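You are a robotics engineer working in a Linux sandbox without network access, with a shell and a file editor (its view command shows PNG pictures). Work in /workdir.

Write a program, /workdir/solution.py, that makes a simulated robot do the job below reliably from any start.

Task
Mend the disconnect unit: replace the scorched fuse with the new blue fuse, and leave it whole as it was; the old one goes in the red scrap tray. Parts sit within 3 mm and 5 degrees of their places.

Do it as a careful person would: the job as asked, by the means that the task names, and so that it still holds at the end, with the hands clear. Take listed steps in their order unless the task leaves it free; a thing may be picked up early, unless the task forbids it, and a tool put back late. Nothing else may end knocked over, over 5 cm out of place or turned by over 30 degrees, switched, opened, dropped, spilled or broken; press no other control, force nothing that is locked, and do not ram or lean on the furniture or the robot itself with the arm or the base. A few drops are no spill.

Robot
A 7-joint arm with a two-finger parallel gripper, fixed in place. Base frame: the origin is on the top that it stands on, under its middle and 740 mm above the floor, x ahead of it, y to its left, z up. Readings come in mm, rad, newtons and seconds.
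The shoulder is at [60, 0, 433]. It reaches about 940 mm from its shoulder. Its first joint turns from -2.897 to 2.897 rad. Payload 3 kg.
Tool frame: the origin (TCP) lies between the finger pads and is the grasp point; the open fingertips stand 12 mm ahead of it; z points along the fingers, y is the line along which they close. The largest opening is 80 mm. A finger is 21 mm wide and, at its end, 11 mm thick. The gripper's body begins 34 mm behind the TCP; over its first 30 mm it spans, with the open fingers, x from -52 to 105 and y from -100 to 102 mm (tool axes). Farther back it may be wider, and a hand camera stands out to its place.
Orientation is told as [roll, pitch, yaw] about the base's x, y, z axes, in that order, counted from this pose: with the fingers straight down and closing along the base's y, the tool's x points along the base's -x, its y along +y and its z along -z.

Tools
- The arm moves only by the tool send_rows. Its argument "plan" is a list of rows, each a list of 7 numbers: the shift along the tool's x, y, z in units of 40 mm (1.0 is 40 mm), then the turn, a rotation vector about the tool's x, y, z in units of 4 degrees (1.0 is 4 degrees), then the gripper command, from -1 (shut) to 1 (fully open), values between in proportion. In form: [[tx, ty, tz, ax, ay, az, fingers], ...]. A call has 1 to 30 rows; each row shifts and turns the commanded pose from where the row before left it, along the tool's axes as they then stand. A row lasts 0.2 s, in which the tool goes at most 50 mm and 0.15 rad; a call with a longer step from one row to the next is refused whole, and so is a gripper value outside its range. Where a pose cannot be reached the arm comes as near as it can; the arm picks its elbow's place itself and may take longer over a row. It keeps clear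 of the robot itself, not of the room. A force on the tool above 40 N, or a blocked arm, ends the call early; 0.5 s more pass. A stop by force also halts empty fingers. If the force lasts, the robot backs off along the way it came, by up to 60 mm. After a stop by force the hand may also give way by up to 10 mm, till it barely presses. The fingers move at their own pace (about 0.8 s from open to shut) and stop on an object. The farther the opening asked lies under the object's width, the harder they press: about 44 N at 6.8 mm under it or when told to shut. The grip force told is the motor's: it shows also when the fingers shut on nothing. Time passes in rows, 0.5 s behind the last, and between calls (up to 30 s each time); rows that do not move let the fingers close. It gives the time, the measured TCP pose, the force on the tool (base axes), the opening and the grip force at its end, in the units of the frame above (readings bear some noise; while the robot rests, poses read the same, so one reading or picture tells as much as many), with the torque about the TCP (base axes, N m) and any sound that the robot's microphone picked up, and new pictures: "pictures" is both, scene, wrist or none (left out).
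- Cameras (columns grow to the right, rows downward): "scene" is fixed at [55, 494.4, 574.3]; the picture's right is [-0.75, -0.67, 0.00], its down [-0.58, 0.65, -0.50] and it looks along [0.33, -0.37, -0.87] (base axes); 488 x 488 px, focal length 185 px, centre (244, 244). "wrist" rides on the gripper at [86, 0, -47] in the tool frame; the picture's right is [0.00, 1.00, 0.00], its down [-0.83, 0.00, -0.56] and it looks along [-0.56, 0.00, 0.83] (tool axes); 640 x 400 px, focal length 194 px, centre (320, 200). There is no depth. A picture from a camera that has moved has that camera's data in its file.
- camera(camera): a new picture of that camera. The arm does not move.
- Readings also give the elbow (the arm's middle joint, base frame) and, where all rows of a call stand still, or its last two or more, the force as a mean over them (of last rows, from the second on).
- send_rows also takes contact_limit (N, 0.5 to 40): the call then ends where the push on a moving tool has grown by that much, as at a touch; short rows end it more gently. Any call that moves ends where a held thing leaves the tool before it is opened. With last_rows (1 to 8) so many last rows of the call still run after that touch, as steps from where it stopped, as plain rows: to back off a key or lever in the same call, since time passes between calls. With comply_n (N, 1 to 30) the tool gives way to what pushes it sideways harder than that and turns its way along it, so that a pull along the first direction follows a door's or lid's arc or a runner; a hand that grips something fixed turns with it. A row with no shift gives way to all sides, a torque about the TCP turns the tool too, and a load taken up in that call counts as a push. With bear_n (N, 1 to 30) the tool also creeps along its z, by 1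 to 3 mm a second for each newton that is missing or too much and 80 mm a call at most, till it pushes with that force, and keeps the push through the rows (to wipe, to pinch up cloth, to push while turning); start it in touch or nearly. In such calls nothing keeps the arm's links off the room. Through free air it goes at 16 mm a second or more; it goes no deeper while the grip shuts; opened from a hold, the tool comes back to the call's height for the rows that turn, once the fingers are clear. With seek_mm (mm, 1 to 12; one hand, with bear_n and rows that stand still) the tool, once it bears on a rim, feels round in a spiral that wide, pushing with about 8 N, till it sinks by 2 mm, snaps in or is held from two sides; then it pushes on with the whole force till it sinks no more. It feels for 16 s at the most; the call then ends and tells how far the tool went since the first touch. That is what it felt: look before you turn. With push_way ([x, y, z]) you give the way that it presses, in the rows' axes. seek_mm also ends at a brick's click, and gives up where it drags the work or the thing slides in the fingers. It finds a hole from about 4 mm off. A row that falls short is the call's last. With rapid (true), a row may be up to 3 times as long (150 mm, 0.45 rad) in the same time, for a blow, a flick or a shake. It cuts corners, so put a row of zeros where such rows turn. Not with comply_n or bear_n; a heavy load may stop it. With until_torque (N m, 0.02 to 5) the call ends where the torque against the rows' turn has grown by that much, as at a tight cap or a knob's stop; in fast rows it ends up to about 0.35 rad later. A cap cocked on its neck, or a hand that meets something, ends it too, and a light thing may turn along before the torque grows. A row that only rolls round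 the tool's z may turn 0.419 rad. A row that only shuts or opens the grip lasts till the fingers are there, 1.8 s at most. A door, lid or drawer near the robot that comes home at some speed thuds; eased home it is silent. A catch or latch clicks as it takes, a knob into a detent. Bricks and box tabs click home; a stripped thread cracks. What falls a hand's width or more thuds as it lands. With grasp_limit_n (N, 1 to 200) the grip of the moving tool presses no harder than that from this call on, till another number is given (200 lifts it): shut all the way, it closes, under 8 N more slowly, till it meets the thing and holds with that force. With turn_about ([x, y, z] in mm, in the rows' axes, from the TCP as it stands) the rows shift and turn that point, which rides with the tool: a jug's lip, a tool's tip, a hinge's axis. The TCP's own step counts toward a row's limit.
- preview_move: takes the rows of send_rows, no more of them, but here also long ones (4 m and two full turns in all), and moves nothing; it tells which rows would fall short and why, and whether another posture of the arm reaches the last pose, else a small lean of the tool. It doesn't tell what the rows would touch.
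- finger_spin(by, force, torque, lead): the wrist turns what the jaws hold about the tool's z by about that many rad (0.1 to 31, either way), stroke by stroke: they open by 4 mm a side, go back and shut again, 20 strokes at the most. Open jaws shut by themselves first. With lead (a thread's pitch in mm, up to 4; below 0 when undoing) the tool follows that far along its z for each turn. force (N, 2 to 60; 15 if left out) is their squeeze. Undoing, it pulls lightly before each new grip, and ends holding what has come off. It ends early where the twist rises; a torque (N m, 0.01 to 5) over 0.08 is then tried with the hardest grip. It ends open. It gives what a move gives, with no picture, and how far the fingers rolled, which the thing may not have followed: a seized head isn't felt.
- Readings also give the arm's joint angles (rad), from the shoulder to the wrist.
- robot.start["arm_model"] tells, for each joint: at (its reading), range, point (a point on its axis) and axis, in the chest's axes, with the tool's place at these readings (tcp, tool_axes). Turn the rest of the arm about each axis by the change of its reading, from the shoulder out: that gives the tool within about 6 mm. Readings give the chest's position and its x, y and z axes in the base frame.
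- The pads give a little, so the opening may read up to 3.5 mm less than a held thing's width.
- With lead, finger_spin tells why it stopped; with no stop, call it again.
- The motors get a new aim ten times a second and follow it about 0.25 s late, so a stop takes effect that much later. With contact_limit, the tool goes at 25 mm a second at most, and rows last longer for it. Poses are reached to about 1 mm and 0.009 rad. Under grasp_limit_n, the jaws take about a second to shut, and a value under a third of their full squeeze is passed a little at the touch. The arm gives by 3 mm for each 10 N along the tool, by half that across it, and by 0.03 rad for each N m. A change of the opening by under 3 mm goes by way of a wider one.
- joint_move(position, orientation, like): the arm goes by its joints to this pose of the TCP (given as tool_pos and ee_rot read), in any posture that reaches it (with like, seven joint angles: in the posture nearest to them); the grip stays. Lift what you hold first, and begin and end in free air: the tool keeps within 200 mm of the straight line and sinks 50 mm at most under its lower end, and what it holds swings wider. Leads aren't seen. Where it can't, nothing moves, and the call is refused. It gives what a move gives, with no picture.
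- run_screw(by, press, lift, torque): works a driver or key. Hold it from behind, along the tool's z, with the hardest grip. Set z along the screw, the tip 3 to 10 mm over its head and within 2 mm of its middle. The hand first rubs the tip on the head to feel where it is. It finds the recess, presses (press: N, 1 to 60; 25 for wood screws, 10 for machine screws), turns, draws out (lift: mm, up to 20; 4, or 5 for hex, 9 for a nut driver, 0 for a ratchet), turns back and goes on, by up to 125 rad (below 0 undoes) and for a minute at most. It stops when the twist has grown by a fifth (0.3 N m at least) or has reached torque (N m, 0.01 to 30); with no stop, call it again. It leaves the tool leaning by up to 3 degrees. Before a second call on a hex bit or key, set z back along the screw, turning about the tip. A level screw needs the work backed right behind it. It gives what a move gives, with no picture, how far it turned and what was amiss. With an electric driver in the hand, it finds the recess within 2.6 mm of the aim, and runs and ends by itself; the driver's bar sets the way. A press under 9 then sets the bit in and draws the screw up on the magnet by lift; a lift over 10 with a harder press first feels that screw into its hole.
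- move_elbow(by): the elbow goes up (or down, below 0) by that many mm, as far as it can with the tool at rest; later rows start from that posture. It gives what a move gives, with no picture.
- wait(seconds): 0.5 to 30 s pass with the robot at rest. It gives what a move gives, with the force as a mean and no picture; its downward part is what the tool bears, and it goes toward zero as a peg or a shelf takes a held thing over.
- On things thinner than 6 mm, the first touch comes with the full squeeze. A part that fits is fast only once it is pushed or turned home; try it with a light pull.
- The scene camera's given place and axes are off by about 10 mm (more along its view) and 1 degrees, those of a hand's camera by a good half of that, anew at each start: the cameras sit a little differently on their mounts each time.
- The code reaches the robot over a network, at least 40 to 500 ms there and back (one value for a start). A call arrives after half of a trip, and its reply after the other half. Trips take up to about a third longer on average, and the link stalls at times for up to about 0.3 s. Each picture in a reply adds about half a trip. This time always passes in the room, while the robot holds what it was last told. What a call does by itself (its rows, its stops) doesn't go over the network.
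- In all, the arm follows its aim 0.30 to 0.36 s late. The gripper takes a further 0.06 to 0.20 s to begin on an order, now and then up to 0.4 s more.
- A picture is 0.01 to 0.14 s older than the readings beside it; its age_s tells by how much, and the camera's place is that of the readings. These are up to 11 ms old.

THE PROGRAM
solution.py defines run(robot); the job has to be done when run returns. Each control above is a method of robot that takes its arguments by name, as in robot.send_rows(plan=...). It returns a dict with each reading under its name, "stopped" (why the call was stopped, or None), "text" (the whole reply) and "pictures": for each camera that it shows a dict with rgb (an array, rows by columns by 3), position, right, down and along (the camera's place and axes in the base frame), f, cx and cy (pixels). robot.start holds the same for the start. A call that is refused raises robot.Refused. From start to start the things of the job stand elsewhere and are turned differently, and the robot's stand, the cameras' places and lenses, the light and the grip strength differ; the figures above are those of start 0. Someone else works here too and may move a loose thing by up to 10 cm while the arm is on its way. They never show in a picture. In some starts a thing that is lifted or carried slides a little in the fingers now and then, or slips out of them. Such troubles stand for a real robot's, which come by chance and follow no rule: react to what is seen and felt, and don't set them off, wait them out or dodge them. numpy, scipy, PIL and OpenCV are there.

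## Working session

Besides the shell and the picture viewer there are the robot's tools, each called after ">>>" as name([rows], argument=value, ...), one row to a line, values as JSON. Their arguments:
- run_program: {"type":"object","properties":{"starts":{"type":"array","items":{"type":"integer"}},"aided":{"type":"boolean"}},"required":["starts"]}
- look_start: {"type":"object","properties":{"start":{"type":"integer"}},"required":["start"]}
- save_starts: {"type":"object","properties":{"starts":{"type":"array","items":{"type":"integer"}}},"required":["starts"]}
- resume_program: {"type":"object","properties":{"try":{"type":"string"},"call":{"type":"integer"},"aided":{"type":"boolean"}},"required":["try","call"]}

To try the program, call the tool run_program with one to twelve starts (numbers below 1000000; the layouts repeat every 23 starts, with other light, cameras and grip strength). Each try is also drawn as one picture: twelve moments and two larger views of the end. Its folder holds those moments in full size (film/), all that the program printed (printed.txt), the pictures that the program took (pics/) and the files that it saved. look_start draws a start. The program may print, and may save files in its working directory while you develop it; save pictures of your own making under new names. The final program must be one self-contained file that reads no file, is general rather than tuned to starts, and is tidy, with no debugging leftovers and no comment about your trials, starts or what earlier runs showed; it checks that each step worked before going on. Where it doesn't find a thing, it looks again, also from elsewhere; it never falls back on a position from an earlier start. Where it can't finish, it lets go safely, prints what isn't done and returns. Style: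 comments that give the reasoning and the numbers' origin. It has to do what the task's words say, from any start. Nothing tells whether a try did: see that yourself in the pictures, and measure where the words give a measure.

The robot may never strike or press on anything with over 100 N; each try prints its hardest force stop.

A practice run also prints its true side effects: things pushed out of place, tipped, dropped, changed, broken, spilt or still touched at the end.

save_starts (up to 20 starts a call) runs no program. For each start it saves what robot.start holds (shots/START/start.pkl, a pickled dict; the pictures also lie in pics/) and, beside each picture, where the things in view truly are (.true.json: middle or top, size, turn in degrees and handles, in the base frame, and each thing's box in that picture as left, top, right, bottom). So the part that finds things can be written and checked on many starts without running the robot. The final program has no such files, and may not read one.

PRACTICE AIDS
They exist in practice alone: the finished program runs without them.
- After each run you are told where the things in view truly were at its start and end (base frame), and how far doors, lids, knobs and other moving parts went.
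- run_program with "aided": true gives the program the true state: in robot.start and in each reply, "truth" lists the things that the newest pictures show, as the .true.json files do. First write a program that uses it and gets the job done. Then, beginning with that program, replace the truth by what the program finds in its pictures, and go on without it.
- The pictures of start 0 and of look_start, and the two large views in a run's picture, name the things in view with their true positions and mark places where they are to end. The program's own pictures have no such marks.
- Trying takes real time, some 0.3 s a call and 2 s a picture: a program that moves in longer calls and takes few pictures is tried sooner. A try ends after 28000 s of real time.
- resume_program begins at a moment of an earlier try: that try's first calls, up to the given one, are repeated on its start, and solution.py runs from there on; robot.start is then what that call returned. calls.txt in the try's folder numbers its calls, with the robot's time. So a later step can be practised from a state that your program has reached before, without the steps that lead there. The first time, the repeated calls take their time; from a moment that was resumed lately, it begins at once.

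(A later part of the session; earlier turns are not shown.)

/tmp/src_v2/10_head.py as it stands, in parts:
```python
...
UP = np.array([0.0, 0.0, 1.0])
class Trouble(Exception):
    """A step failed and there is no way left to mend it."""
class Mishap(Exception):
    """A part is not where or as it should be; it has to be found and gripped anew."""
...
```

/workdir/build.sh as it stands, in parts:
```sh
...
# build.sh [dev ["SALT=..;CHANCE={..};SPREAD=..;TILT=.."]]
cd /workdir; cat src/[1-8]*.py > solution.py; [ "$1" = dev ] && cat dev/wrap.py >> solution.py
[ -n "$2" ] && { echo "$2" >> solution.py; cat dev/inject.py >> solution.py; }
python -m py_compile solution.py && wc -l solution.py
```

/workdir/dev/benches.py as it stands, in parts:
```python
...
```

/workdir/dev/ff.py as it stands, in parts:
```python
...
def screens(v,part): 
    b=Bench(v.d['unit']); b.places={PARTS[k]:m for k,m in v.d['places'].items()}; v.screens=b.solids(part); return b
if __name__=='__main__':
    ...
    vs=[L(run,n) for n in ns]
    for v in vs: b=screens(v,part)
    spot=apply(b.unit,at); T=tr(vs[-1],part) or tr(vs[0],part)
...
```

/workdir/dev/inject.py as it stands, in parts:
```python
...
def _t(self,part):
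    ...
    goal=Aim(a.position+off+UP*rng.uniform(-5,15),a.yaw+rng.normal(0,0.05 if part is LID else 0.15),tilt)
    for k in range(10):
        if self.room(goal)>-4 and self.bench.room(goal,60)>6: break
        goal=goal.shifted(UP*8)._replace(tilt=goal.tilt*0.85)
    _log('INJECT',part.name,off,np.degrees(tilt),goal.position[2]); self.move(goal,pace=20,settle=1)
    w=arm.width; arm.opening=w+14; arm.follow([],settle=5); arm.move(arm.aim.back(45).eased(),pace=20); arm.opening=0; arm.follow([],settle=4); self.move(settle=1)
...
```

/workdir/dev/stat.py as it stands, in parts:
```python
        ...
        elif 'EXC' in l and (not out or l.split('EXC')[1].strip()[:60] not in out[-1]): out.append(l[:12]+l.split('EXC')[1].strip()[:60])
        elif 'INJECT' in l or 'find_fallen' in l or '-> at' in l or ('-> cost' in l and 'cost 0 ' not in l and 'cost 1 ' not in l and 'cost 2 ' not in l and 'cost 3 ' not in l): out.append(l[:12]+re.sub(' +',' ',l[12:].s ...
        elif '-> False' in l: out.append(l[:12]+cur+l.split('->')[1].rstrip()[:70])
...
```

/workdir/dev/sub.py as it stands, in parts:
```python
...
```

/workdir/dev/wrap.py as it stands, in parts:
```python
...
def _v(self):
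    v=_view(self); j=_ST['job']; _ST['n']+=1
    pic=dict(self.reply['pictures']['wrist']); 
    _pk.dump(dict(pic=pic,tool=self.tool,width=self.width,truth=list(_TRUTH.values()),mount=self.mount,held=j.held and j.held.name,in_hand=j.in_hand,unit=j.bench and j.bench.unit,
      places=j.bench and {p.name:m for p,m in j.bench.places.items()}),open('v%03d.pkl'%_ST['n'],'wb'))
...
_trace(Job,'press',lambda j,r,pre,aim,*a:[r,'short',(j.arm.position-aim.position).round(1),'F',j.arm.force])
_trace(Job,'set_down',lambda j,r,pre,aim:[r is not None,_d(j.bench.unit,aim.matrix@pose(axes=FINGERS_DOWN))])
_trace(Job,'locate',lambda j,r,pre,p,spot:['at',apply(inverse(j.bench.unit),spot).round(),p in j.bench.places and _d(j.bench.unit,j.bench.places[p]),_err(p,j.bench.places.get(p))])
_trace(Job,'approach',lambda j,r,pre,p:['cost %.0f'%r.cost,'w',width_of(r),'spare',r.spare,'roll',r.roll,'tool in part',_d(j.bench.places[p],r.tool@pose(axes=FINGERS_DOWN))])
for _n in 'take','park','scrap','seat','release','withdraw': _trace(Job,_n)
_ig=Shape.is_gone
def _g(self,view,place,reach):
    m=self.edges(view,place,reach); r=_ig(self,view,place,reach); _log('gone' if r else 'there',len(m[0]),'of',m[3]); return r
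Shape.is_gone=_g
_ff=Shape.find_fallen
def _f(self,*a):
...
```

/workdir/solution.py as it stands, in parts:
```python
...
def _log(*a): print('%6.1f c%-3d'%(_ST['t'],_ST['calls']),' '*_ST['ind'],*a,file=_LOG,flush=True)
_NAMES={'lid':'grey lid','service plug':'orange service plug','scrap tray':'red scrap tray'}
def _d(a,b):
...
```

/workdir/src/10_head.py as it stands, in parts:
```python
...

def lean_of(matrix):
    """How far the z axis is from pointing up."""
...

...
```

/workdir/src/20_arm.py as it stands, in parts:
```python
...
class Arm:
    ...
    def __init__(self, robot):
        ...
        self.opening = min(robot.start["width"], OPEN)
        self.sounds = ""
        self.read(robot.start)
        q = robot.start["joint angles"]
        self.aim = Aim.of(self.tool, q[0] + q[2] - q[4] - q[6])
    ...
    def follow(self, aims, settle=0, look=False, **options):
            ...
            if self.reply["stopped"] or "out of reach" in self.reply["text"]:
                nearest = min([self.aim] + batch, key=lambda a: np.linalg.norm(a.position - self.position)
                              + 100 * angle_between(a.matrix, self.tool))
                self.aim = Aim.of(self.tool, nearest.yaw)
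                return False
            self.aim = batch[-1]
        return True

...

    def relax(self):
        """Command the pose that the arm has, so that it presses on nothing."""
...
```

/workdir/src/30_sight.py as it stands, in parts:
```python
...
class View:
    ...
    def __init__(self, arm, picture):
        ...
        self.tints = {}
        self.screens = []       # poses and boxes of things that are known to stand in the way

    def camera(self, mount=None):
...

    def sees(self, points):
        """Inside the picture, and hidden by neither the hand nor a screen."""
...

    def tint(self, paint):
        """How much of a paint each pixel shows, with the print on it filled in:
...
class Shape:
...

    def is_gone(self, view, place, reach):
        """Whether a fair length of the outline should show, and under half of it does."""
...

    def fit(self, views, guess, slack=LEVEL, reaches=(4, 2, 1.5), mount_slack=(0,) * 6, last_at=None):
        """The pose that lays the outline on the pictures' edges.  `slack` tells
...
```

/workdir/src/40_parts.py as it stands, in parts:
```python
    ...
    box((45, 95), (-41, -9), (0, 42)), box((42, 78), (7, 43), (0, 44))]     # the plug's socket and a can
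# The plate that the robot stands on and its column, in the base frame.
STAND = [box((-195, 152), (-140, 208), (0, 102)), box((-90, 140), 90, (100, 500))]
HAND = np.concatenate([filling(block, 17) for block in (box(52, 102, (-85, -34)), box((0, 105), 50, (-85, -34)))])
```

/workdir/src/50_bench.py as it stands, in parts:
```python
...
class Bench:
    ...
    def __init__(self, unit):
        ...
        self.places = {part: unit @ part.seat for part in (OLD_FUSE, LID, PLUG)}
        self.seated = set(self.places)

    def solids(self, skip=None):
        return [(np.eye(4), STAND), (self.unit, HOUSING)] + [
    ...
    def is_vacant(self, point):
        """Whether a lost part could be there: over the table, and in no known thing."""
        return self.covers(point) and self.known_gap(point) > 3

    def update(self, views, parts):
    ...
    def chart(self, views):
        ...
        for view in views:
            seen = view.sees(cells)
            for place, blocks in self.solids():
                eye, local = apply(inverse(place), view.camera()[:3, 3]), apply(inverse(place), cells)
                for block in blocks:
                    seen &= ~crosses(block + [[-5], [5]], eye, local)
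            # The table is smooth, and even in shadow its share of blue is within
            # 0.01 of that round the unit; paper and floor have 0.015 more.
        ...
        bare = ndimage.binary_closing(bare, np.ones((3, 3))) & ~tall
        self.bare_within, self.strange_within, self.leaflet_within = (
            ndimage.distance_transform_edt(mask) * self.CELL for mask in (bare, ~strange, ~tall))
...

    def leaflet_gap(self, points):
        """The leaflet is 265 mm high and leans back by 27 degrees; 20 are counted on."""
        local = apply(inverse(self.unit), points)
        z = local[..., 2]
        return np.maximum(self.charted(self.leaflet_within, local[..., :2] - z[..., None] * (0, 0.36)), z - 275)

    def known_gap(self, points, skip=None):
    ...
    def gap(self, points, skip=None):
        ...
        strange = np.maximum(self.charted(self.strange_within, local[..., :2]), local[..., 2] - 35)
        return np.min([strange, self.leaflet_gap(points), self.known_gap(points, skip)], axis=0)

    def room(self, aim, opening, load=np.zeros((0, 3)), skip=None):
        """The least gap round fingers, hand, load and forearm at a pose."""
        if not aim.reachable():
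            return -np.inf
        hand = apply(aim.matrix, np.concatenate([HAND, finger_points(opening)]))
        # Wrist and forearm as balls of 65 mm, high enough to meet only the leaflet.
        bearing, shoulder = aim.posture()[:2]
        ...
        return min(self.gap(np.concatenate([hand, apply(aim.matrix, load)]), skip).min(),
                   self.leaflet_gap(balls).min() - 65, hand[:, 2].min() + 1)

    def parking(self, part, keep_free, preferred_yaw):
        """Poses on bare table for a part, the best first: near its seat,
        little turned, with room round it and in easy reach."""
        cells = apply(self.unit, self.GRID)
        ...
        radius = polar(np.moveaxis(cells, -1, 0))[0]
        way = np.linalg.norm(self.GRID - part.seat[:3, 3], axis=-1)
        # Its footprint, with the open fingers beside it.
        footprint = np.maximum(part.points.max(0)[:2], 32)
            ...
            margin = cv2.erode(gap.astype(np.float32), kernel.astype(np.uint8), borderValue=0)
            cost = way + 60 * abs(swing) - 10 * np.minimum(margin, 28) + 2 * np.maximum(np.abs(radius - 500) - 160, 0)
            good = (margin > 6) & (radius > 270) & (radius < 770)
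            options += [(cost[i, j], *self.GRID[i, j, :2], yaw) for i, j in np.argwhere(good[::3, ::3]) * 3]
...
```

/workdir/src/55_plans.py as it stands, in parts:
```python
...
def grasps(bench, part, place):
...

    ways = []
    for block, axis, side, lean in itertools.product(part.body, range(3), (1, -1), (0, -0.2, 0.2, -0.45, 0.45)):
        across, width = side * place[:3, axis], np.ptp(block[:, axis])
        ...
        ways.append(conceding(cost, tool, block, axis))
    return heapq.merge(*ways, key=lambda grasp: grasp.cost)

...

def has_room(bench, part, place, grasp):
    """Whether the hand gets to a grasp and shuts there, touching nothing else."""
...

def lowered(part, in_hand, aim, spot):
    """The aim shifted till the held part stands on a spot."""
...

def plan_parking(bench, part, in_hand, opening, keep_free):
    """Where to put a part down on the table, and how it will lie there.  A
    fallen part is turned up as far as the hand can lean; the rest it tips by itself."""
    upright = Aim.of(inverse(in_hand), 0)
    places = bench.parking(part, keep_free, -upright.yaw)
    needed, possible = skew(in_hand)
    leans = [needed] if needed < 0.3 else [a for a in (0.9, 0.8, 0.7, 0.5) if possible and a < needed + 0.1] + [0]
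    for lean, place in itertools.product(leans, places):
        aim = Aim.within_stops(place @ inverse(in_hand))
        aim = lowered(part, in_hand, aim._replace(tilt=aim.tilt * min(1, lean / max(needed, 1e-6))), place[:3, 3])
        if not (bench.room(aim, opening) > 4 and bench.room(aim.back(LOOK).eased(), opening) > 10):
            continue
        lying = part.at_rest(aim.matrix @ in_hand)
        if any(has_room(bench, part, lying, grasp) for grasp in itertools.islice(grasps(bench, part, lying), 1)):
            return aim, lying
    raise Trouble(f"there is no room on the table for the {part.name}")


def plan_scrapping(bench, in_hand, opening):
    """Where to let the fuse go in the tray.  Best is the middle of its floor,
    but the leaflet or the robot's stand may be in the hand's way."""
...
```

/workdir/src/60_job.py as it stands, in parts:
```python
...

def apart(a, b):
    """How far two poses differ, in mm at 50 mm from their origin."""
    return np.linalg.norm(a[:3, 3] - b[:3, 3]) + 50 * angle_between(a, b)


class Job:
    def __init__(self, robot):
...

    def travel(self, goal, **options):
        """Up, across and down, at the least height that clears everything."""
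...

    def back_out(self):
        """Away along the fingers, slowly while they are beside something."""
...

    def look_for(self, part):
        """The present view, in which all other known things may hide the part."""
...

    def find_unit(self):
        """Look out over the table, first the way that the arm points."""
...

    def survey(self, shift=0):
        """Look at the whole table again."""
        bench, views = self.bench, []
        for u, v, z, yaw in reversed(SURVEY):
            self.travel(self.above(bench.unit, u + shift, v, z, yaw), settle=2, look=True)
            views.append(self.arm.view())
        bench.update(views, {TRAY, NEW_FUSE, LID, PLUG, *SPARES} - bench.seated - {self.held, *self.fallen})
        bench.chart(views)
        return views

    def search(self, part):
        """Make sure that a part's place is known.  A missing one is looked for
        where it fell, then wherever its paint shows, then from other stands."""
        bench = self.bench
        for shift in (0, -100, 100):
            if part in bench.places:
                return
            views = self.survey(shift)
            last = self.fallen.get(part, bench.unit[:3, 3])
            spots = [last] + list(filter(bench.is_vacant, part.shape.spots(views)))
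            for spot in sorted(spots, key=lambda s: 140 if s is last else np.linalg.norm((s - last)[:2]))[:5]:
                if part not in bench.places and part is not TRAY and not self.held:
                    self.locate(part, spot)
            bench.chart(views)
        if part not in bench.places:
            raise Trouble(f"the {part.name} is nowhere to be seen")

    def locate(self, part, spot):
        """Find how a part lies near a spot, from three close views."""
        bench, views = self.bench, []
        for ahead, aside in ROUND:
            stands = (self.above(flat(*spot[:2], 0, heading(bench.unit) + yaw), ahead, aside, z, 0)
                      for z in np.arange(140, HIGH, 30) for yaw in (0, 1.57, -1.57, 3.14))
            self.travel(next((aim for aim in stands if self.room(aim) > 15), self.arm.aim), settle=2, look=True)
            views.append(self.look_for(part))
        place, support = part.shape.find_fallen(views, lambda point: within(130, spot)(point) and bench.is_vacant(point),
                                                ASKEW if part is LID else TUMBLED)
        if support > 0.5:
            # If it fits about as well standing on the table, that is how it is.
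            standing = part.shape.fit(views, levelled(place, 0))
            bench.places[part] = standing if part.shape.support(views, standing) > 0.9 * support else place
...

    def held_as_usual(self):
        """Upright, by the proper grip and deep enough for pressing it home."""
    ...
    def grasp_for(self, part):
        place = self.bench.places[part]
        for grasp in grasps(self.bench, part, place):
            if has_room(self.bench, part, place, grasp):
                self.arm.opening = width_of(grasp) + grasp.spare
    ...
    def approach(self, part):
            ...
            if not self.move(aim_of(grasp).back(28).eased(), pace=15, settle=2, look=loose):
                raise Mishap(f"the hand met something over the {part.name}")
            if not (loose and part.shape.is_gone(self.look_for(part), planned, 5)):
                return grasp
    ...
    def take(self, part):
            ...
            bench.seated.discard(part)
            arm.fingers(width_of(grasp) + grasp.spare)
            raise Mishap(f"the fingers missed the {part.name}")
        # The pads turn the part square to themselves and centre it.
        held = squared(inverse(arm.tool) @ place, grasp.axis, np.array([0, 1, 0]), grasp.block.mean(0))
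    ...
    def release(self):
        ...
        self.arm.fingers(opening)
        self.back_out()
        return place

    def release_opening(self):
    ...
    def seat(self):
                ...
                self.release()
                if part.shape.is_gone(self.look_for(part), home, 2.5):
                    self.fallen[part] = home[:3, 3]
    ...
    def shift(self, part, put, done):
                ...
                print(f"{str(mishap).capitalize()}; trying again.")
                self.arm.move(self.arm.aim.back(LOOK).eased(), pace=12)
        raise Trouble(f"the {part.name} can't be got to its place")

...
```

View /workdir/my/a.png

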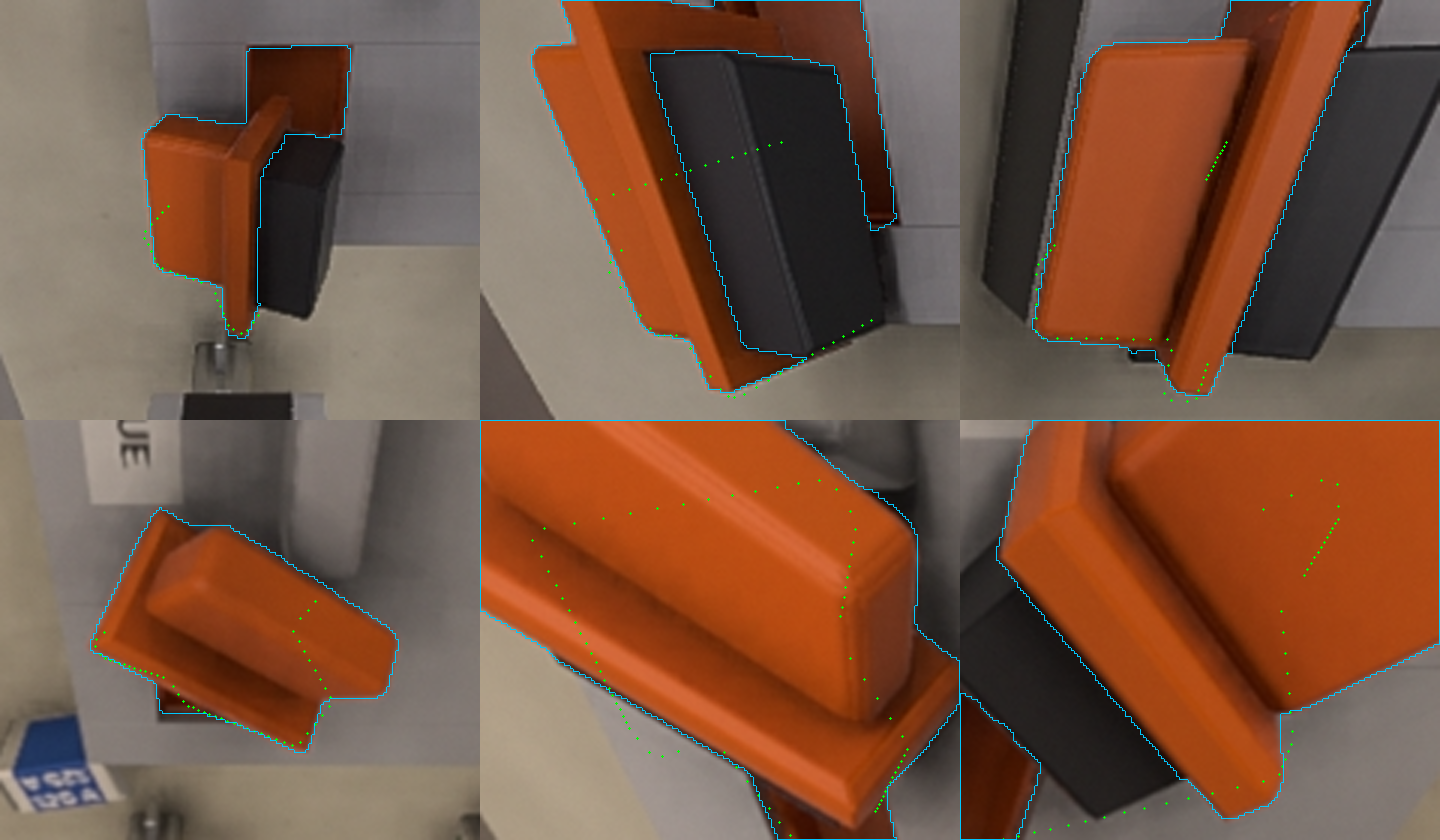

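```bash
cd /workdir && sed 's/for v in vs: b=screens(v,part)/for v in vs: b=screens(v,part); v.screens=[]/' dev/ff.py > /tmp/ffn.py && (OMP_NUM_THREADS=1 python /tmp/ffn.py 016 > /tmp/ff1.txt 2>&1 &  OMP_NUM_THREADS=1 python /tmp/ffn.py 017 > /tmp/ff2.txt 2>&1; wait); cat /tmp/ff1.txt /tmp/ff2.txt | grep -v ' 0.00 ' | grep -v 017_start0
```

```text
016_start1 19 blue fus d 14 0.72 sup 0.72 [-0.3 -0.4  1. ] tilt 0/0 5s
016_start11 16 lid d 77 0.96 sup 0.96 [0.3 0.5 0.3] tilt 3/3 2s
016_start18 20 blue fus d  0 0.71 sup 0.71 [ 0.1  0.7 -0.1] tilt 6/0 5s
016_start3 22 lid d 77 0.99 sup 0.99 [ 0.4 -0.1 -0.1] tilt 5/4 2s
016_start3 35 scorched d  0 0.80 sup 0.80 [ 0.5 -0.4  2.5] tilt 1/0 4s
016_start3 56 service  d 29 0.86 sup 0.86 [-1.7  0.1 -1.3] tilt 93/92 6s
016_start4 26 scorched d 14 0.35 sup 0.35 [ -6.6   1.1 -12.3] tilt 148/0 7s
016_start4 29 scorched d135 0.67 sup 0.67 [ 1.5 -0.3  3.2] tilt 177/0 4s
016_start4 35 scorched d  0 0.65 sup 0.65 [0.6 0.3 2.4] tilt 175/0 4s
016_start4 41 scorched d  3 0.65 sup 0.65 [0.6 0.3 2.9] tilt 177/0 8s
016_start4 44 scorched d 86 0.74 sup 0.74 [0.1 0.9 3.5] tilt 1/0 4s
016_start6 22 lid d 77 0.99 sup 0.99 [-0.3  0.6 -0.5] tilt 3/3 2s
017_start10 11 service  d  7 0.19 sup 0.19 [ -1.9 -17.5  14.5] tilt 107/54 3s
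017_start10 14 service  d  3 0.53 sup 0.53 [-0.5 -1.8  1.2] tilt 56/54 3s
017_start10 24 lid d 76 0.97 sup 0.97 [0.3 0.2 0. ] tilt 0/0 2s
017_start10 40 blue fus d  0 0.66 sup 0.66 [0.6 0.3 1.4] tilt 4/0 5s
017_start10 59 service  d  5 0.93 sup 0.93 [-1.1  0.6  0.5] tilt 99/99 7s
017_start10 67 service  d  1 0.81 sup 0.81 [-1.7 -0.9  0.8] tilt 65/67 3s
017_start10 78 service  d  1 0.88 sup 0.88 [-0.3  0.1  1.6] tilt 0/0 3s
017_start2 20 blue fus d  3 0.81 sup 0.81 [ 0.6 -0.1  1. ] tilt 1/0 5s
017_start2 34 lid d 76 0.98 sup 0.98 [-0.1  0.2  0.7] tilt 0/0 2s
017_start5 11 service  d  4 0.68 sup 0.68 [ 0.4 -0.5  2.3] tilt 101/109 5s
017_start7 11 service  d  2 0.92 sup 0.92 [ 0.5  0.2 -0.3] tilt 99/99 2s
017_start7 19 service  d  1 0.95 sup 0.95 [ 0.1 -0.5  1.2] tilt 1/0 5s
017_start7 26 lid d 76 0.98 sup 0.98 [ 0.2 -0.6  0.1] tilt 3/3 2s
017_start7 37 scorched d 19 0.74 sup 0.74 [0.1 0.2 0.4] tilt 163/21 10s
017_start7 50 blue fus d  4 0.85 sup 0.85 [0.2 0.  0.2] tilt 1/0 5s
017_start8 11 service  d  7 0.96 sup 0.96 [ 0.7  0.3 -0.1] tilt 110/109 3s
```

```bash
cd /workdir && cat > /tmp/a.py <<'E'
exec(open('/workdir/dev/benches.py').read())
ims=[]
g=np.stack(np.meshgrid(np.arange(-300,200,1.25),np.arange(300,-200,-1.25),100.),-1)[:,:,0]
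for s in (5,12,2):
    run=latest(s); b,views=bench_of(run)
    for v in views[:3]:
        im=sample(v.rgb,v.pixels(g))*1.6; im[~v.sees(g)]=0
        for k in range(0,400,80): im[k,::4]=(0,255,0); im[::4,k]=(0,255,0)
        if v.sees(np.array([[-140,155,100.]]))[0]: ims.append(np.clip(im,0,255).astype(np.uint8))
mont(ims[:6],3)
E
python /tmp/a.py
```

```text
(no output)
```

View /workdir/my/a.png

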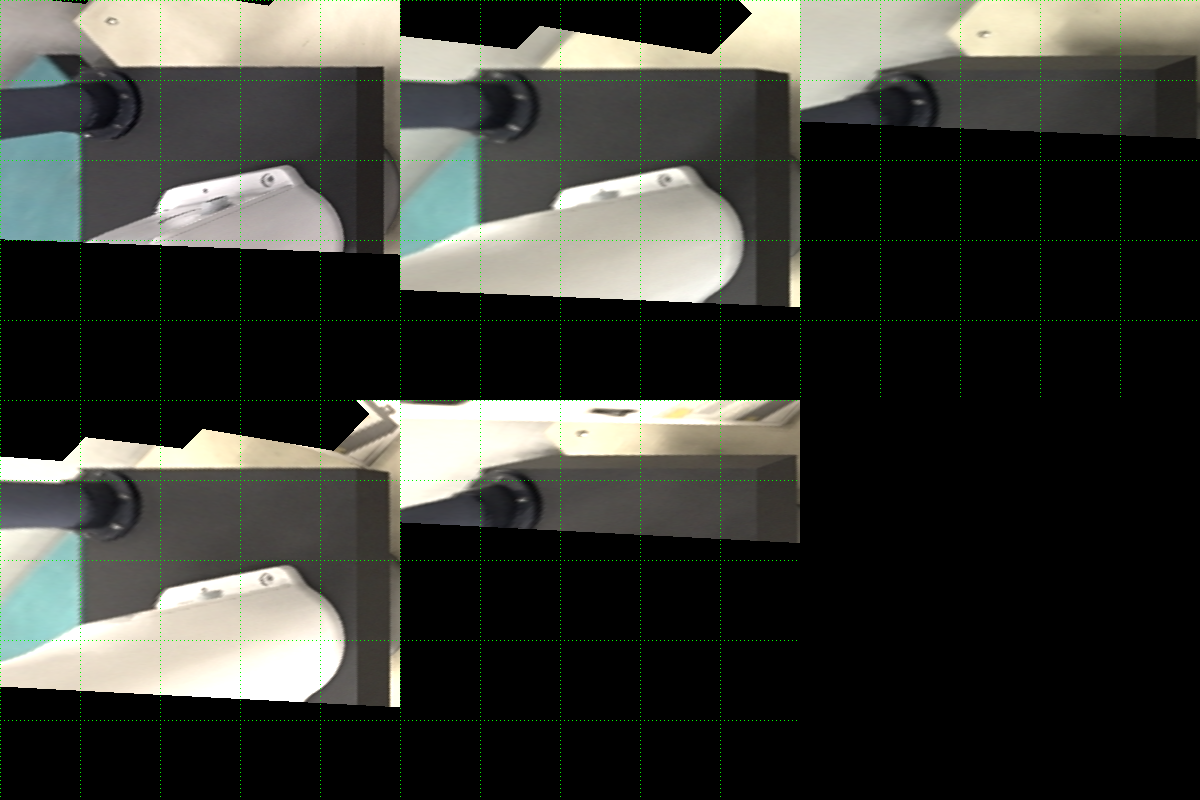

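```bash
cd /workdir && python - <<'E'
exec(open('/workdir/dev/sub.py').read())
p='src/30_sight.py'
sub(p,'''        self.screens = []       # poses and boxes of things that are known to stand in the way
''','')
s=open('/workdir/'+p).read(); a=s.index('    def sees(self'); b=s.index('    def tint(self')
sub(p,s[a:b],'''    def sees(self, points, solids=(), margin=1):
        """Inside the picture, and hidden by neither the hand nor one of these solids."""
        pixels = self.pixels(points)
        seen = ((pixels > 3) & (pixels < np.array(self.rgb.shape[1::-1]) - 3)).all(-1)
        for place, blocks in [(self.tool, finger_blocks(self.width + 1) + [PALM]), *solids]:
            eye, local = apply(inverse(place), self.camera()[:3, 3]), apply(inverse(place), points)
            for block in blocks:
                seen &= ~crosses(block + [[-margin], [margin]], eye, local)
        return seen

''')
s=open('/workdir/'+p).read(); a=s.index('    def is_gone(self'); b=s.index('    def fit(self')
sub(p,s[a:b],'''    def is_gone(self, view, place, reach, solids):
        """Whether a fair length of the outline should show past the solids, and under half of it does."""
        shown, matched = (view.sees(apply(place, points), solids).sum() for points in
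                          (self.points[self.outline(view, place)], self.edges(view, place, reach)[0]))
        return shown > 25 and matched < shown / 2

''')
p='src/40_parts.py'
sub(p,'''# The plate that the robot stands on and its column, in the base frame.
STAND = [box((-195, 152), (-140, 208), (0, 102)), box((-90, 140), 90, (100, 500))]
''','''# The plate that the robot stands on, its column and the camera's pole, in the base frame.
STAND = [box((-195, 152), (-140, 212), (0, 102)), box((-90, 140), 90, (100, 500)),
         box((-200, -130), (130, 200), (100, 1000))]
''')
p='src/50_bench.py'
sub(p,'''        self.seated = set(self.places)
''','''        self.seated = set(self.places)
        self.bumps = []     # tool positions at which the arm was stopped
''')
sub(p,'''        return self.covers(point) and self.known_gap(point) > 3
''','''        return self.covers(point) and min(self.known_gap(point), self.rear_gap(point[None])[0]) > 3
''')
sub(p,'''            seen = view.sees(cells)
            for place, blocks in self.solids():
                eye, local = apply(inverse(place), view.camera()[:3, 3]), apply(inverse(place), cells)
                for block in blocks:
                    seen &= ~crosses(block + [[-5], [5]], eye, local)
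''','''            seen = view.sees(cells, self.solids(), margin=5)
''')
sub(p,'''        self.bare_within, self.strange_within, self.leaflet_within = (''','''        self.front_edge = np.percentile(v[bare & (np.abs(u) < 300)], 1)
        self.bare_within, self.strange_within, self.leaflet_within = (''')
sub(p,'''    def leaflet_gap(self, points):
        """The leaflet is 265 mm high and leans back by 27 degrees; 20 are counted on."""
        local = apply(inverse(self.unit), points)
        z = local[..., 2]
        return np.maximum(self.charted(self.leaflet_within, local[..., :2] - z[..., None] * (0, 0.36)), z - 275)
''','''    def rear_gap(self, points):
        """Distance from the wall, which may begin where the chart ends, and from the
        leaflet.  That is 265 mm high and leans back by 27 degrees; 20 are counted on."""
        local = apply(inverse(self.unit), points)
        z = local[..., 2]
        leaflet = np.maximum(self.charted(self.leaflet_within, local[..., :2] - z[..., None] * (0, 0.36)), z - 275)
        return np.minimum(leaflet, self.GRID[0, -1, 1] - local[..., 1])
''')
sub(p,"np.min([strange, self.leaflet_gap(points),","np.min([strange, self.rear_gap(points),")
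sub(p,'''        if not aim.reachable():
            return -np.inf''','''        if not aim.reachable() or any(np.linalg.norm(aim.position - bump) < 40 for bump in self.bumps):
            return -np.inf''')
sub(p,"high enough to meet only the leaflet.","high enough to meet only leaflet, wall and pole.")
sub(p,'''                   self.leaflet_gap(balls).min() - 65, hand[:, 2].min() + 1)''','''                   self.rear_gap(balls).min() - 65, distance_to(STAND[-1], balls).min() - 65, hand[:, 2].min() + 1)''')
sub(p,'''        """Poses on bare table for a part, the best first: near its seat,
        little turned, with room round it and in easy reach."""''','''        """Poses on bare table for a part, the best first: near its seat, little
        turned, with room round it, in easy reach and too far from the edge to roll off."""''')
sub(p,'''        way = np.linalg.norm(self.GRID - part.seat[:3, 3], axis=-1)
''','''        site = (np.linalg.norm(self.GRID - part.seat[:3, 3], axis=-1) + 2 * np.maximum(np.abs(radius - 500) - 160, 0)
                + 3 * np.maximum(self.front_edge + 130 - self.GRID[..., 1], 0))
''')
sub(p,'''            cost = way + 60 * abs(swing) - 10 * np.minimum(margin, 28) + 2 * np.maximum(np.abs(radius - 500) - 160, 0)
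''','''            cost = site + 60 * abs(swing) - 10 * np.minimum(margin, 28)
''')
p='src/55_plans.py'
sub(p,'''    ways = []
''','''    def fits(grasp):
        openings = width_of(grasp) + grasp.spare, width_of(grasp) + 3
        fingers = apply(inverse(place) @ grasp.tool, np.concatenate([finger_points(each) for each in openings]))
        return all(distance_to(block, fingers).min() > 1 for block in part.body)

    ways = []
''')
sub(p,"    return heapq.merge(*ways, key=lambda grasp: grasp.cost)","    return filter(fits, heapq.merge(*ways, key=lambda grasp: grasp.cost))")
s=open('/workdir/'+p).read(); a=s.index('def has_room('); b=s.index('def lowered(')
sub(p,s[a:b],'''def has_room(bench, part, grasp):
    """Whether the hand gets to a grasp, touching nothing else."""
    aim = aim_of(grasp)
    return all(bench.room(step, width_of(grasp) + grasp.spare, skip=part) > grasp.spare / 5
               for step in (aim, aim.back(35).eased(), aim.back(LOOK).eased()))


''')
s=open('/workdir/'+p).read(); a=s.index('def plan_parking('); b=s.index('def plan_scrapping(')
sub(p,s[a:b],'''def plan_parking(bench, part, in_hand, opening, keep_free):
    """Where to put a part down on the table, and how it will lie there.  A fallen
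    part is turned up by leaning the hand; the last 0.3 rad it tips by itself.
    If that is too far, it is turned part of the way, to be taken once more."""
    places = bench.parking(part, keep_free, -Aim.of(inverse(in_hand), 0).yaw)
    needed, possible = skew(in_hand)
    leans = [lean for lean in (needed, needed - 0.15, needed - 0.3) if 0 < lean < (0.9 if possible else 0.3)]
    leans += [lean for lean in (0.6, 0.4) if possible and lean < needed - 0.3] + [0]
    # The best grasp should be open for taking it again, or else one of the next.
    for choices, lean, place in itertools.product((1, 30), leans, places):
        aim = Aim.within_stops(place @ inverse(in_hand))
        aim = lowered(part, in_hand, aim._replace(tilt=aim.tilt * lean / max(needed, 1e-6)), place[:3, 3])
        if bench.room(aim, opening) > 4 and bench.room(aim.back(LOOK).eased(), opening) > 10:
            lying = part.at_rest(aim.matrix @ in_hand)
            if any(has_room(bench, part, grasp) for grasp in itertools.islice(grasps(bench, part, lying), choices)):
                return aim, lying
    raise Trouble(f"there is no room on the table for the {part.name}")


''')
p='src/20_arm.py'
sub(p,'''        self.sounds = ""
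        self.read''','''        self.sounds = ""
        self.trail = []               # the poses that it has come through
        self.read''')
sub(p,'''                nearest = min([self.aim] + batch, key=lambda a: np.linalg.norm(a.position - self.position)
                              + 100 * angle_between(a.matrix, self.tool))
                self.aim = Aim.of(self.tool, nearest.yaw)
                return False
            self.aim = batch[-1]
''','''                passed = [self.aim] + batch
                nearest = np.argmin([apart(aim.matrix, self.tool) for aim in passed])
                self.aim, self.trail = Aim.of(self.tool, passed[nearest].yaw), self.trail + passed[:nearest]
                return False
            self.aim, self.trail = batch[-1], batch
''')
sub(p,'''    def relax(self):''','''    def retreat(self):
        """After a stop, go a few rows back along the way it came."""
        self.move(*self.trail[:-5:-1], pace=9)

    def relax(self):''')
p='src/60_job.py'
apart='''def apart(a, b):
    """How far two poses differ, in mm at 50 mm from their origin."""
    return np.linalg.norm(a[:3, 3] - b[:3, 3]) + 50 * angle_between(a, b)


'''
sub(p,apart,'')
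sub('src/10_head.py','def lean_of(',apart+'def lean_of(')
s=open('/workdir/'+p).read(); a=s.index('    def travel('); b=s.index('    def back_out(')
sub(p,s[a:b],'''    def route(self, goal):
        """Up, across and down, at the least height that clears everything; None if none does."""
        now = self.arm.aim
        for z in np.arange(max(now.position[2], goal.position[2]), HIGH + 60, 12):
            start, end = now.at_height(z).eased(), goal.at_height(z).eased()
            if all(self.room(aim) > 10 for aim in self.arm.way(start, end, 30)):
                return [b for a, b in ((now, start), (start, end)) if apart(a.matrix, b.matrix) > 0.1
                        and apart(b.matrix, goal.matrix) > 0.1] + [goal]
        return None

    def travel(self, goal, **options):
        """Go by a free route.  A place where the arm is stopped all the same is shunned from then on."""
        stops = self.route(goal)
        if not stops:
            raise Trouble("there is no free way for the arm")
        if not self.move(*stops, pace=25 if self.held else 40, **options):
            self.bench.bumps.append(self.arm.position)
            self.arm.retreat()
            raise Mishap("the arm was stopped on its way")

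    def look_from(self, stands):
        """A view from the first of these poses that is free, or else from here."""
        stand = next((aim for aim in stands if self.room(aim) > 15 and self.route(aim)), None)
        if stand:
            self.travel(stand, settle=2, look=True)
        return self.arm.view()

''')
s=open('/workdir/'+p).read(); a=s.index('    def look_for('); b=s.index('    def find_unit(')
sub(p,s[a:b],'''    def is_gone(self, part, place, reach):
        return part.shape.is_gone(self.arm.view(), place, reach, self.bench.solids(skip=part))

''')
s=open('/workdir/'+p).read(); a=s.index('    def survey('); b=s.index('    def held_as_usual(')
sub(p,s[a:b],'''    def survey(self, shift=0):
        """Look at the whole table again."""
        bench = self.bench
        views = [self.look_from(self.above(bench.unit, u + aside, v, z, yaw) for aside in (shift, 0, 60, -60))
                 for u, v, z, yaw in reversed(SURVEY)]
        bench.update(views, {TRAY, NEW_FUSE, LID, PLUG, *SPARES} - bench.seated - {self.held, *self.fallen})
        bench.chart(views)
        return views

    def search(self, part):
        """Make sure that a part's place is known.  A missing one is looked for wherever
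        its paint shows, the nearest to its last place first, and then from other sides."""
        bench = self.bench
        for shift, side in ((0, 0), (-100, np.pi / 2), (100, -np.pi / 2), (0, np.pi)):
            if part in bench.places:
                return
            views = self.survey(shift)
            last = self.fallen.get(part, bench.unit[:3, 3])
            # The last place itself comes after the paint that is within 140 mm of it.
            spots = sorted([last, *filter(bench.is_vacant, part.shape.spots(views))],
                           key=lambda spot: 140 if spot is last else np.linalg.norm((spot - last)[:2]))
            for spot in spots[:4]:
                if part not in bench.places and part is not TRAY and not self.held:
                    self.locate(part, spot, side)
            bench.chart(views)
        if part not in bench.places:
            raise Trouble(f"the {part.name} is nowhere to be seen")

    def locate(self, part, spot, side):
        """Find how a part lies near a spot, from three close views."""
        bench = self.bench
        frames = [flat(*spot[:2], np.clip(spot[2], 20, 70), heading(bench.unit) + side + yaw)
                  for yaw in (0, np.pi / 2, -np.pi / 2, np.pi)]
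        views = [self.look_from(self.above(frame, ahead, aside, z, 0) for z in range(125, 350, 30) for frame in frames)
                 for ahead, aside in ROUND]
        near = within(140, spot)
        place, merit = part.shape.find_fallen(views, lambda point: near(point) and bench.is_vacant(point),
                                              ASKEW if part is LID else TUMBLED)
        if merit > 0.5:
            # If it fits about as well standing on the table, that is how it is.
            standing = part.shape.fit(views, levelled(place, 0))
            bench.places[part] = standing if part.shape.merit(views, standing) > 0.9 * merit else place
            self.fallen.pop(part, None)

    def sight(self, part):
        """Find a part in the present view, near where it should be."""
        believed = self.bench.places.pop(part)
        place, merit = None, 0
        if lean_of(believed) < 0.01:
            place, merit = part.shape.find([self.arm.view()], believed[2, 3], within(160, believed[:3, 3]))
        if merit < (0.3 if part is TRAY else 0.5):
            # One view can only confirm a part that is half hidden or does not stand upright.
            if self.is_gone(part, believed, 3):
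                return False
            place = believed
        if part is not LID and place[:3, 0] @ believed[:3, 0] < 0:
            place = place @ flat(yaw=np.pi)     # all but the lid look the same from either end
        self.bench.places[part] = place
        return True

''')
sub(p,'''        place = self.bench.places[part]
        for grasp in grasps(self.bench, part, place):
            if has_room(self.bench, part, place, grasp):''','''        for grasp in grasps(self.bench, part, self.bench.places[part]):
            if has_room(self.bench, part, grasp):''')
sub(p,"part.shape.is_gone(self.look_for(part), planned, 5)","self.is_gone(part, planned, 5)")
sub(p,"part.shape.is_gone(self.look_for(part), home, 2.5)","self.is_gone(part, home, 2.5)")
sub(p,'''                raise Mishap(f"the hand met something over the {part.name}")''','''                self.back_out()
                self.survey()
                raise Mishap(f"the hand met something over the {part.name}")''')
sub(p,'''            arm.fingers(width_of(grasp) + grasp.spare)
            raise''','''            arm.fingers(width_of(grasp) + grasp.spare)
            self.back_out()
            raise''')
sub(p,'''                self.arm.move(self.arm.aim.back(LOOK).eased(), pace=12)
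''','')
p='dev/wrap.py'
s=open('/workdir/'+p).read(); a=s.index('_ig=Shape.is_gone'); b=s.index('_ff=Shape')
sub(p,s[a:b],'''_ig=Shape.is_gone
def _g(self,view,place,reach,solids):
    m=self.edges(view,place,reach); r=_ig(self,view,place,reach,solids); _log('gone' if r else 'there',len(m[0]),'of',m[3]); return r
Shape.is_gone=_g
''')
sub(p,"lambda j,r,pre,p,spot:","lambda j,r,pre,p,spot,side:")
sub(p,"    v=_view(self); j=_ST['job']; _ST['n']+=1","    v=_view(self); j=_ST['job']\n    if _ST.get('seen')==_ST['calls']: return v\n    _ST['n']+=1; _ST['seen']=_ST['calls']")
sub(p,"_d(j.bench.unit,aim.matrix@pose(axes=FINGERS_DOWN))])","_d(j.bench.unit,aim.matrix@pose(axes=FINGERS_DOWN)),'lean %.0f'%np.degrees(np.linalg.norm(aim.tilt)),r is not None and 'left at %.0f'%np.degrees(lean_of(r))])")
p='dev/inject.py'
sub(p,'''    for k in range(10):
        if self.room(goal)>-4 and self.bench.room(goal,60)>6: break
        goal=goal.shifted(UP*8)._replace(tilt=goal.tilt*0.85)
''','''    for k in range(20):
        if self.room(goal)>-4 and self.bench.room(goal,60)>6 and goal.back(45).reachable(): break
        goal=goal.shifted(UP*2)._replace(tilt=goal.tilt*0.8)
''')
sub(p,"np.degrees(tilt)","np.degrees(goal.tilt)")
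sub('dev/ff.py',"; v.screens=b.solids(part); return b","; return b")
sub('dev/stat.py',"elif 'INJECT' in l or","elif 'INJECT' in l or 'blocked' in l or ('left at' in l and 'lean 0 ' not in l and 'lean 1 ' not in l) or")
E
cat > dev/plans.py <<'E'
# offline: parking plans on all layouts
exec(open('/workdir/dev/benches.py').read())
import time
for s in range(21):
    b,views=bench_of(latest(s)); t=time.time()
    keep=[(b.places[NEW_FUSE],box(45,45,50))]
    lid=plan_parking(b,LID,LID.usual_hold,32,keep)[1]
    plug=plan_parking(b,PLUG,PLUG.usual_hold,32,keep+[(lid,box(120,70,50))])[1]
    out=[s,'edge %.0f'%b.front_edge,'lid',dd(b.unit,lid)[[0,1,5]].round(),'plug',dd(b.unit,plug)[[0,1,5]].round()]
    b.places[LID]=lid; b.seated-= {LID,PLUG}
    for roll in (109,-109,67,-67):
        P=plug@pose(axes=turn((np.radians(roll),0,0))); P=flat(z=-PLUG.underside(P))@P; b.places[PLUG]=P
        g=next(g for g in grasps(b,PLUG,P) if has_room(b,PLUG,g)); ih=inverse(aim_of(g).matrix)@P; del b.places[PLUG]
        try:
            aim,lying=plan_parking(b,PLUG,ih,width_of(g)+g.spare,keep)
            out.append(f"| {roll}>{np.degrees(lean_of(aim.matrix@ih)):.0f} c{g.cost:.0f} at{dd(b.unit,lying)[:2].round()}")
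        except Trouble: out.append(f'| {roll} FAIL')
    print(*out,'%.0fs'%(time.time()-t),flush=True)
E
timeout 570 python dev/plans.py
```

```text
0 edge -152 lid [240. 224.   0.] plug [312.  20.  -0.] | 109>75 c75 at[360.  88.] | -109>75 c75 at[360.  88.] | 67>9 c48 at[120. 116.] | -67>9 c52 at[120. 116.] 22s
1 edge -152 lid [228. 284. -60.] plug [204.  32.  -0.] | 109>98 c75 at[287.  32.] | -109>98 c75 at[287.  32.] | 67>0 c52 at[  0. 140.] | -67>0 c52 at[192.  44.] 36s
2 edge -152 lid [192. 200.  15.] plug [-192.  -64.   -0.] | 109>109 c79 at[-186.   -6.] | -109>109 c79 at[-186.   -6.] | 67>17 c55 at[156. -88.] | -67>33 c57 at[-204.  -64.] 40s
3 edge -152 lid [120. 200.  15.] plug [-204.  -16.   -0.] | 109>98 c75 at[-200.  -12.] | -109>109 c79 at[-200.  -12.] | 67>9 c50 at[-204.  -16.] | -67>17 c57 at[-240.   -4.] 50s
4 edge -152 lid [-288.  -28.    0.] plug [204.  32.   0.] | 109>63 c75 at[348. 120.] | -109>63 c75 at[348. 120.] | 67>0 c52 at[204.  32.] | -67>0 c48 at[204.  32.] 12s
5 edge -152 lid [-240.  260.  -30.] plug [204.  32.   0.] | 109>75 c75 at[312.  45.] | -109>75 c75 at[312.  45.] | 67>0 c52 at[180.  32.] | -67>0 c52 at[180.  56.] 39s
6 edge -152 lid [276. 224.   0.] plug [204.  32.  -0.] | 109>75 c75 at[287.  32.] | -109>75 c75 at[287.  32.] | 67>0 c52 at[204.  32.] | -67>0 c52 at[204.  32.] 16s
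7 edge -152 lid [-216.  -28.  -90.] plug [204.  32.  -0.] | 109>98 c75 at[336.  88.] | -109>98 c75 at[336.  88.] | 67>0 c52 at[180.  56.] | -67>0 c48 at[180.  56.] 86s
8 edge -152 lid [-228.  -16.  -90.] plug [204.  32.   0.] | 109>75 c75 at[324. 141.] | -109>75 c75 at[324. 141.] | 67>0 c52 at[-348.  -88.] | -67>0 c52 at[180.  32.] 55s
9 edge -156 lid [-276.  -40.   -0.] plug [ 96. 128.  -0.] | 109>109 c79 at[120.  93.] | -109>98 c77 at[120.  93.] | 67>17 c57 at[ 96. 128.] | -67>9 c55 at[ 96. 128.] 49s
10 edge -152 lid [-252.  -88.    0.] plug [ 84. 128.  -0.] | 109>86 c79 at[168. 175.] | -109>98 c77 at[132.  93.] | 67>17 c57 at[ 84. 128.] | -67>17 c57 at[ 84. 128.] 34s
11 edge -152 lid [276. 224.  -0.] plug [204.  32.  -0.] | 109>75 c75 at[-182.  -34.] | -109>75 c75 at[-182.  -34.] | 67>0 c52 at[204.  32.] | -67>0 c52 at[204.  32.] 52s
12 edge -152 lid [-252.  380.  -30.] plug [228.  32.   0.] | 109>75 c75 at[239. 188.] | -109>75 c75 at[239. 188.] | 67>0 c48 at[-192.  -40.] | -67>0 c48 at[180. 212.] 12s
```

```bash
cd /workdir && sed -n '/INJECT/,$p' runs/017_start8/log.txt | grep -v '^            ' | cut -c1-170 | head -30; cat > dev/restore.py <<'E'

# ===== restore a job's state from an earlier dev run =====
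def restore(robot,runname,n):
    import pickle
    job=Job(robot); load=lambda k:pickle.load(open(f'/workdir/runs/{runname}/v{k:03d}.pkl','rb'))
    d=load(n); job.arm.mount=d['mount']; P={p.name:p for p in (LID,PLUG,TRAY,NEW_FUSE,OLD_FUSE)+SPARES}
    b=job.bench=Bench(d['unit']); first=next(k for k in range(1,30) if load(k)['unit'] is not None); views=[]
    for k in (first-5,first-4,first-3):
        e=load(k); v=View(job.arm,e['pic']); v.tool,v.width=e['tool'],e['width']; views.append(v)
    b.places.update({P[k]:m for k,m in load(first)['places'].items()}); b.chart(views)
    b.places={P[k]:m for k,m in d['places'].items()}
    b.seated={p for p in b.places if p.seat is not None and apart(b.places[p],b.unit@p.seat)<0.01}
    return job
E
cat > /tmp/exp.py <<'E'
def run(robot):
    job=restore(robot,'017_start8',15); b=job.bench; arm=job.arm
    def put(target,near=None):
        ih=job.in_hand; needed,_=skew(ih); lean=needed-np.radians(target); print('needed',np.degrees(needed),'lean',np.degrees(lean),_)
        for place in b.parking(PLUG,[],-Aim.of(inverse(ih),0).yaw):
            aim=Aim.within_stops(place@inverse(ih)); aim=lowered(PLUG,ih,aim._replace(tilt=aim.tilt*lean/needed),place[:3,3])
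            if b.room(aim,70)>4 and b.room(aim.back(LOOK).eased(),70)>10: break
        else: print('no place'); return
        job.travel(aim.shifted(UP*CARRY).eased(),settle=2); left=job.set_down(aim); arm.view(); print('left at',np.degrees(lean_of(left)),_TRUTH['orange service plug'])
        return left
    job.take(PLUG)
    if not skew(job.in_hand)[1]:
        left=put(np.degrees(skew(job.in_hand)[0])+ (109-np.degrees(skew(job.in_hand)[0]))*0-1e-3)
        job.fallen[PLUG]=left[:3,3]; job.locate(PLUG,apply(left,PLUG.middle),0); job.take(PLUG)
    put(68)
E
./build.sh dev && cat dev/restore.py /tmp/exp.py >> solution.py
```

```text
  58.6 c13   INJECT service plug [ 2.15 27.1   0.  ] [ -5.57 -22.58   0.  ] 114.39202619825183
  70.5 c19   survey
  73.9 c20     view 8 q5 0.32 miss [ 0.6  0.5  0.2 -0.  -0.1 -0. ]
  78.5 c21     view 9 q5 0.43 miss [ 0.6 -0.5  0.8  0.  -0.3  0. ]
  81.5 c22     view 10 q5 -0.01 miss [ 0.6  0.9  1.   0.   0.1 -0.1]
  81.5 c22     -> 
  81.5 c22   locate service plug
  96.0 c23     view 11 q5 0.85 miss [ 0.2  2.2 -0.5 -0.1  0.1  0.1]
  98.3 c24     view 12 q5 0.80 miss [-0.9 -0.   0.7 -0.1  0.1 -0. ]
 100.8 c25     view 13 q5 0.75 miss [ 0.3  0.4  1.9 -0.1  0.1  0.1]
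 100.8 c25     find_fallen support 0.96
 100.8 c25     -> at [183. -69.  13.] [156.  -80.4  22.   69.2 101.   70. ] truth-est [-0.5  0.   0.5] yaw -0.5 tilt 109 vs 110
 100.8 c25   take service plug
 100.8 c25     approach service plug
 114.8 c26       sight service plug
 114.8 c26         view 14 q5 0.65 miss [ 0.4  0.2  0.3  0.1 -0.2  0.1]
 114.8 c26         there 61 of 61
 114.8 c26         -> True [156.  -80.4  22.   69.2 101.   70. ] truth-est [-0.5  0.   0.5] yaw -0.5 tilt 109 vs 110
 119.9 c27       view 15 q5 0.69 miss [ 0.4  0.1  0.1  0.1 -0.2  0.1]
 119.9 c27       there 56 of 56
 119.9 c27       -> cost 124 w 52.0 spare 18 roll 0 tool in part [  0.    8.1  17.3 -75.4 -75.4 -65.1]
 130.7 c31     check_hold
 130.7 c31       -> False hold [-18.5   0.   33.   75.3  75.3  65.2] truth-est [0.5 0.1 0.9] yaw 0.5 tilt 109 vs 110 w 51.5 T (array([-5.1,  0.5,  8.3]), 109)
 130.7 c31   park
 130.7 c31     EXC Trouble('there is no room on the table for the service plug')
 130.7 c31   withdraw
 130.7 c31     park
 130.7 c31       EXC Trouble('there is no room on the table for the service plug')
 164.8 c32     ! stopped in row 16: the force on the tool changed by as much as was asked; the commanded pose now lies on the r [] F [0.  0.  0.9] w 51.5 z 23.0
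 164.8 c32     release
1405 solution.py
```

>>> resume_program(try="017_start8", call=25, aided=true)

```text
start 8: the program ran to its end; ended at 161 s after 13 calls; force stops 0; side effects: du plug is still touched; picture: runs/018_start8/film.png
truly, at the start (base frame, mm): blue fuse middle [481.0, 389.0, 15.0], turned -53.0 degrees; grey lid middle [502.0, 177.0, 61.0], turned 45.0 degrees; orange service plug middle [569.0, 208.0, 63.0], turned 45.0 degrees; red scrap tray top [332.0, 297.0, 4.0], turned 34.0 degrees; red scrap tray middle [332.0, 297.0, 18.0], turned 34.0 degrees; yellow fuse middle [707.0, 311.0, 15.0], turned 45.0 degrees; green fuse middle [594.0, 424.0, 15.0], turned 45.0 degrees
truly, at the end (base frame, mm): blue fuse middle [481.0, 389.0, 15.0], turned -53.0 degrees; grey lid middle [502.0, 177.0, 61.0], turned 45.0 degrees; orange service plug middle [598.0, 234.0, 107.0], turned 34.0 degrees; red scrap tray top [332.0, 297.0, 4.0], turned 34.0 degrees; yellow fuse middle [707.0, 311.0, 15.0], turned 45.0 degrees; green fuse middle [594.0, 424.0, 15.0], turned 45.0 degrees; red scrap tray middle [332.0, 297.0, 18.0], turned 34.0 degrees; leaflet middle [304.0, 562.0, 133.0], turned 37.0 degrees
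needed 0.10950625847626813 lean -67.89049374152373 True
no place
```

```bash
cd /workdir && cut -c1-200 runs/018_start8/log.txt
```

```text
  99.2 c0    take service plug
  99.2 c0      approach service plug
 107.4 c1        sight service plug
 107.4 c1          view 1 q5 0.65 miss [ 1.3 -1.2 -1.9  0.  -0.2  0.1]
 107.4 c1          gone 0 of 61
 107.4 c1          -> False False 
 107.4 c1        survey
 111.8 c2          view 2 q5 0.42 miss [ 1.4 -1.8  0.7 -0.1  0.  -0.2]
 116.5 c3          view 3 q5 0.43 miss [ 0.8  1.  -1.4  0.   0.   0. ]
 119.5 c4          view 4 q5 -0.01 miss [ 0.3 -0.8 -1.4  0.2 -0.  -0.1]
 119.5 c4          -> 
            blue fuse [135.4 164.5   0.   81.4] truth-est [0.5 0.1 0. ] yaw 0.5 
            scrap tray [-36.2 205.3   0.  169. ] truth-est [-1.2 -0.4  0.5] yaw -0.0 
            yellow fuse [239.4 -49.8   0.   -0.9] truth-est [ 0.5 -0.3  0. ] yaw 0.9 
            green fuse [ 239.6  110.5    0.  -178.1] truth-est [-0.4  0.8  0. ] yaw -2.0
 119.5 c4        locate service plug
 136.4 c5          view 5 q5 0.76 miss [ 1.8 -0.7  0.4  0.1 -0.3 -0.3]
 138.7 c6          view 6 q5 0.73 miss [ 0.3 -1.1 -1.   0.1 -0.3 -0.2]
 141.3 c7          view 7 q5 0.75 miss [-0.  -1.7 -1.   0.1 -0.3 -0.2]
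 141.3 c7          find_fallen support 0.88
 141.3 c7          -> at [ 98. -27.  69.] [107.7 -28.3  53.2  -0.7  -0.2 -11. ] truth-est [0.6 0.9 0.8] yaw -0.1
 148.7 c8        sight service plug
 148.7 c8          view 8 q5 0.80 miss [-0.1 -1.6  0.5 -0.3 -0.3 -0. ]
 148.7 c8          there 72 of 77
 148.7 c8          -> True [107.7 -28.3  53.2  -0.7  -0.2 -11. ] truth-est [0.6 0.9 0.8] yaw -0.1
 151.4 c9        view 9 q5 0.91 miss [-1.  -2.3 -1.7 -0.3 -0.3 -0. ]
 151.4 c9        there 80 of 85
 151.4 c9        -> cost 0 w 14.0 spare 18 roll 0 tool in part [ 0.  -0.  38.1 -0.   0.2 -0. ]
 160.8 c13     check_hold
 160.8 c13       view 10 q5 0.90 miss [-1.4 -1.  -0.1 -0.1 -0.4 -0. ]
 160.8 c13       -> True hold [ 0.2  0.   1.3  0.  -0.1  0. ] truth-est [ 0.1 -0.4  1.1] yaw -0.1 tilt 1 vs 1 w 13.6 T (array([-0.3, -0.4, 12.6]), 1)
```

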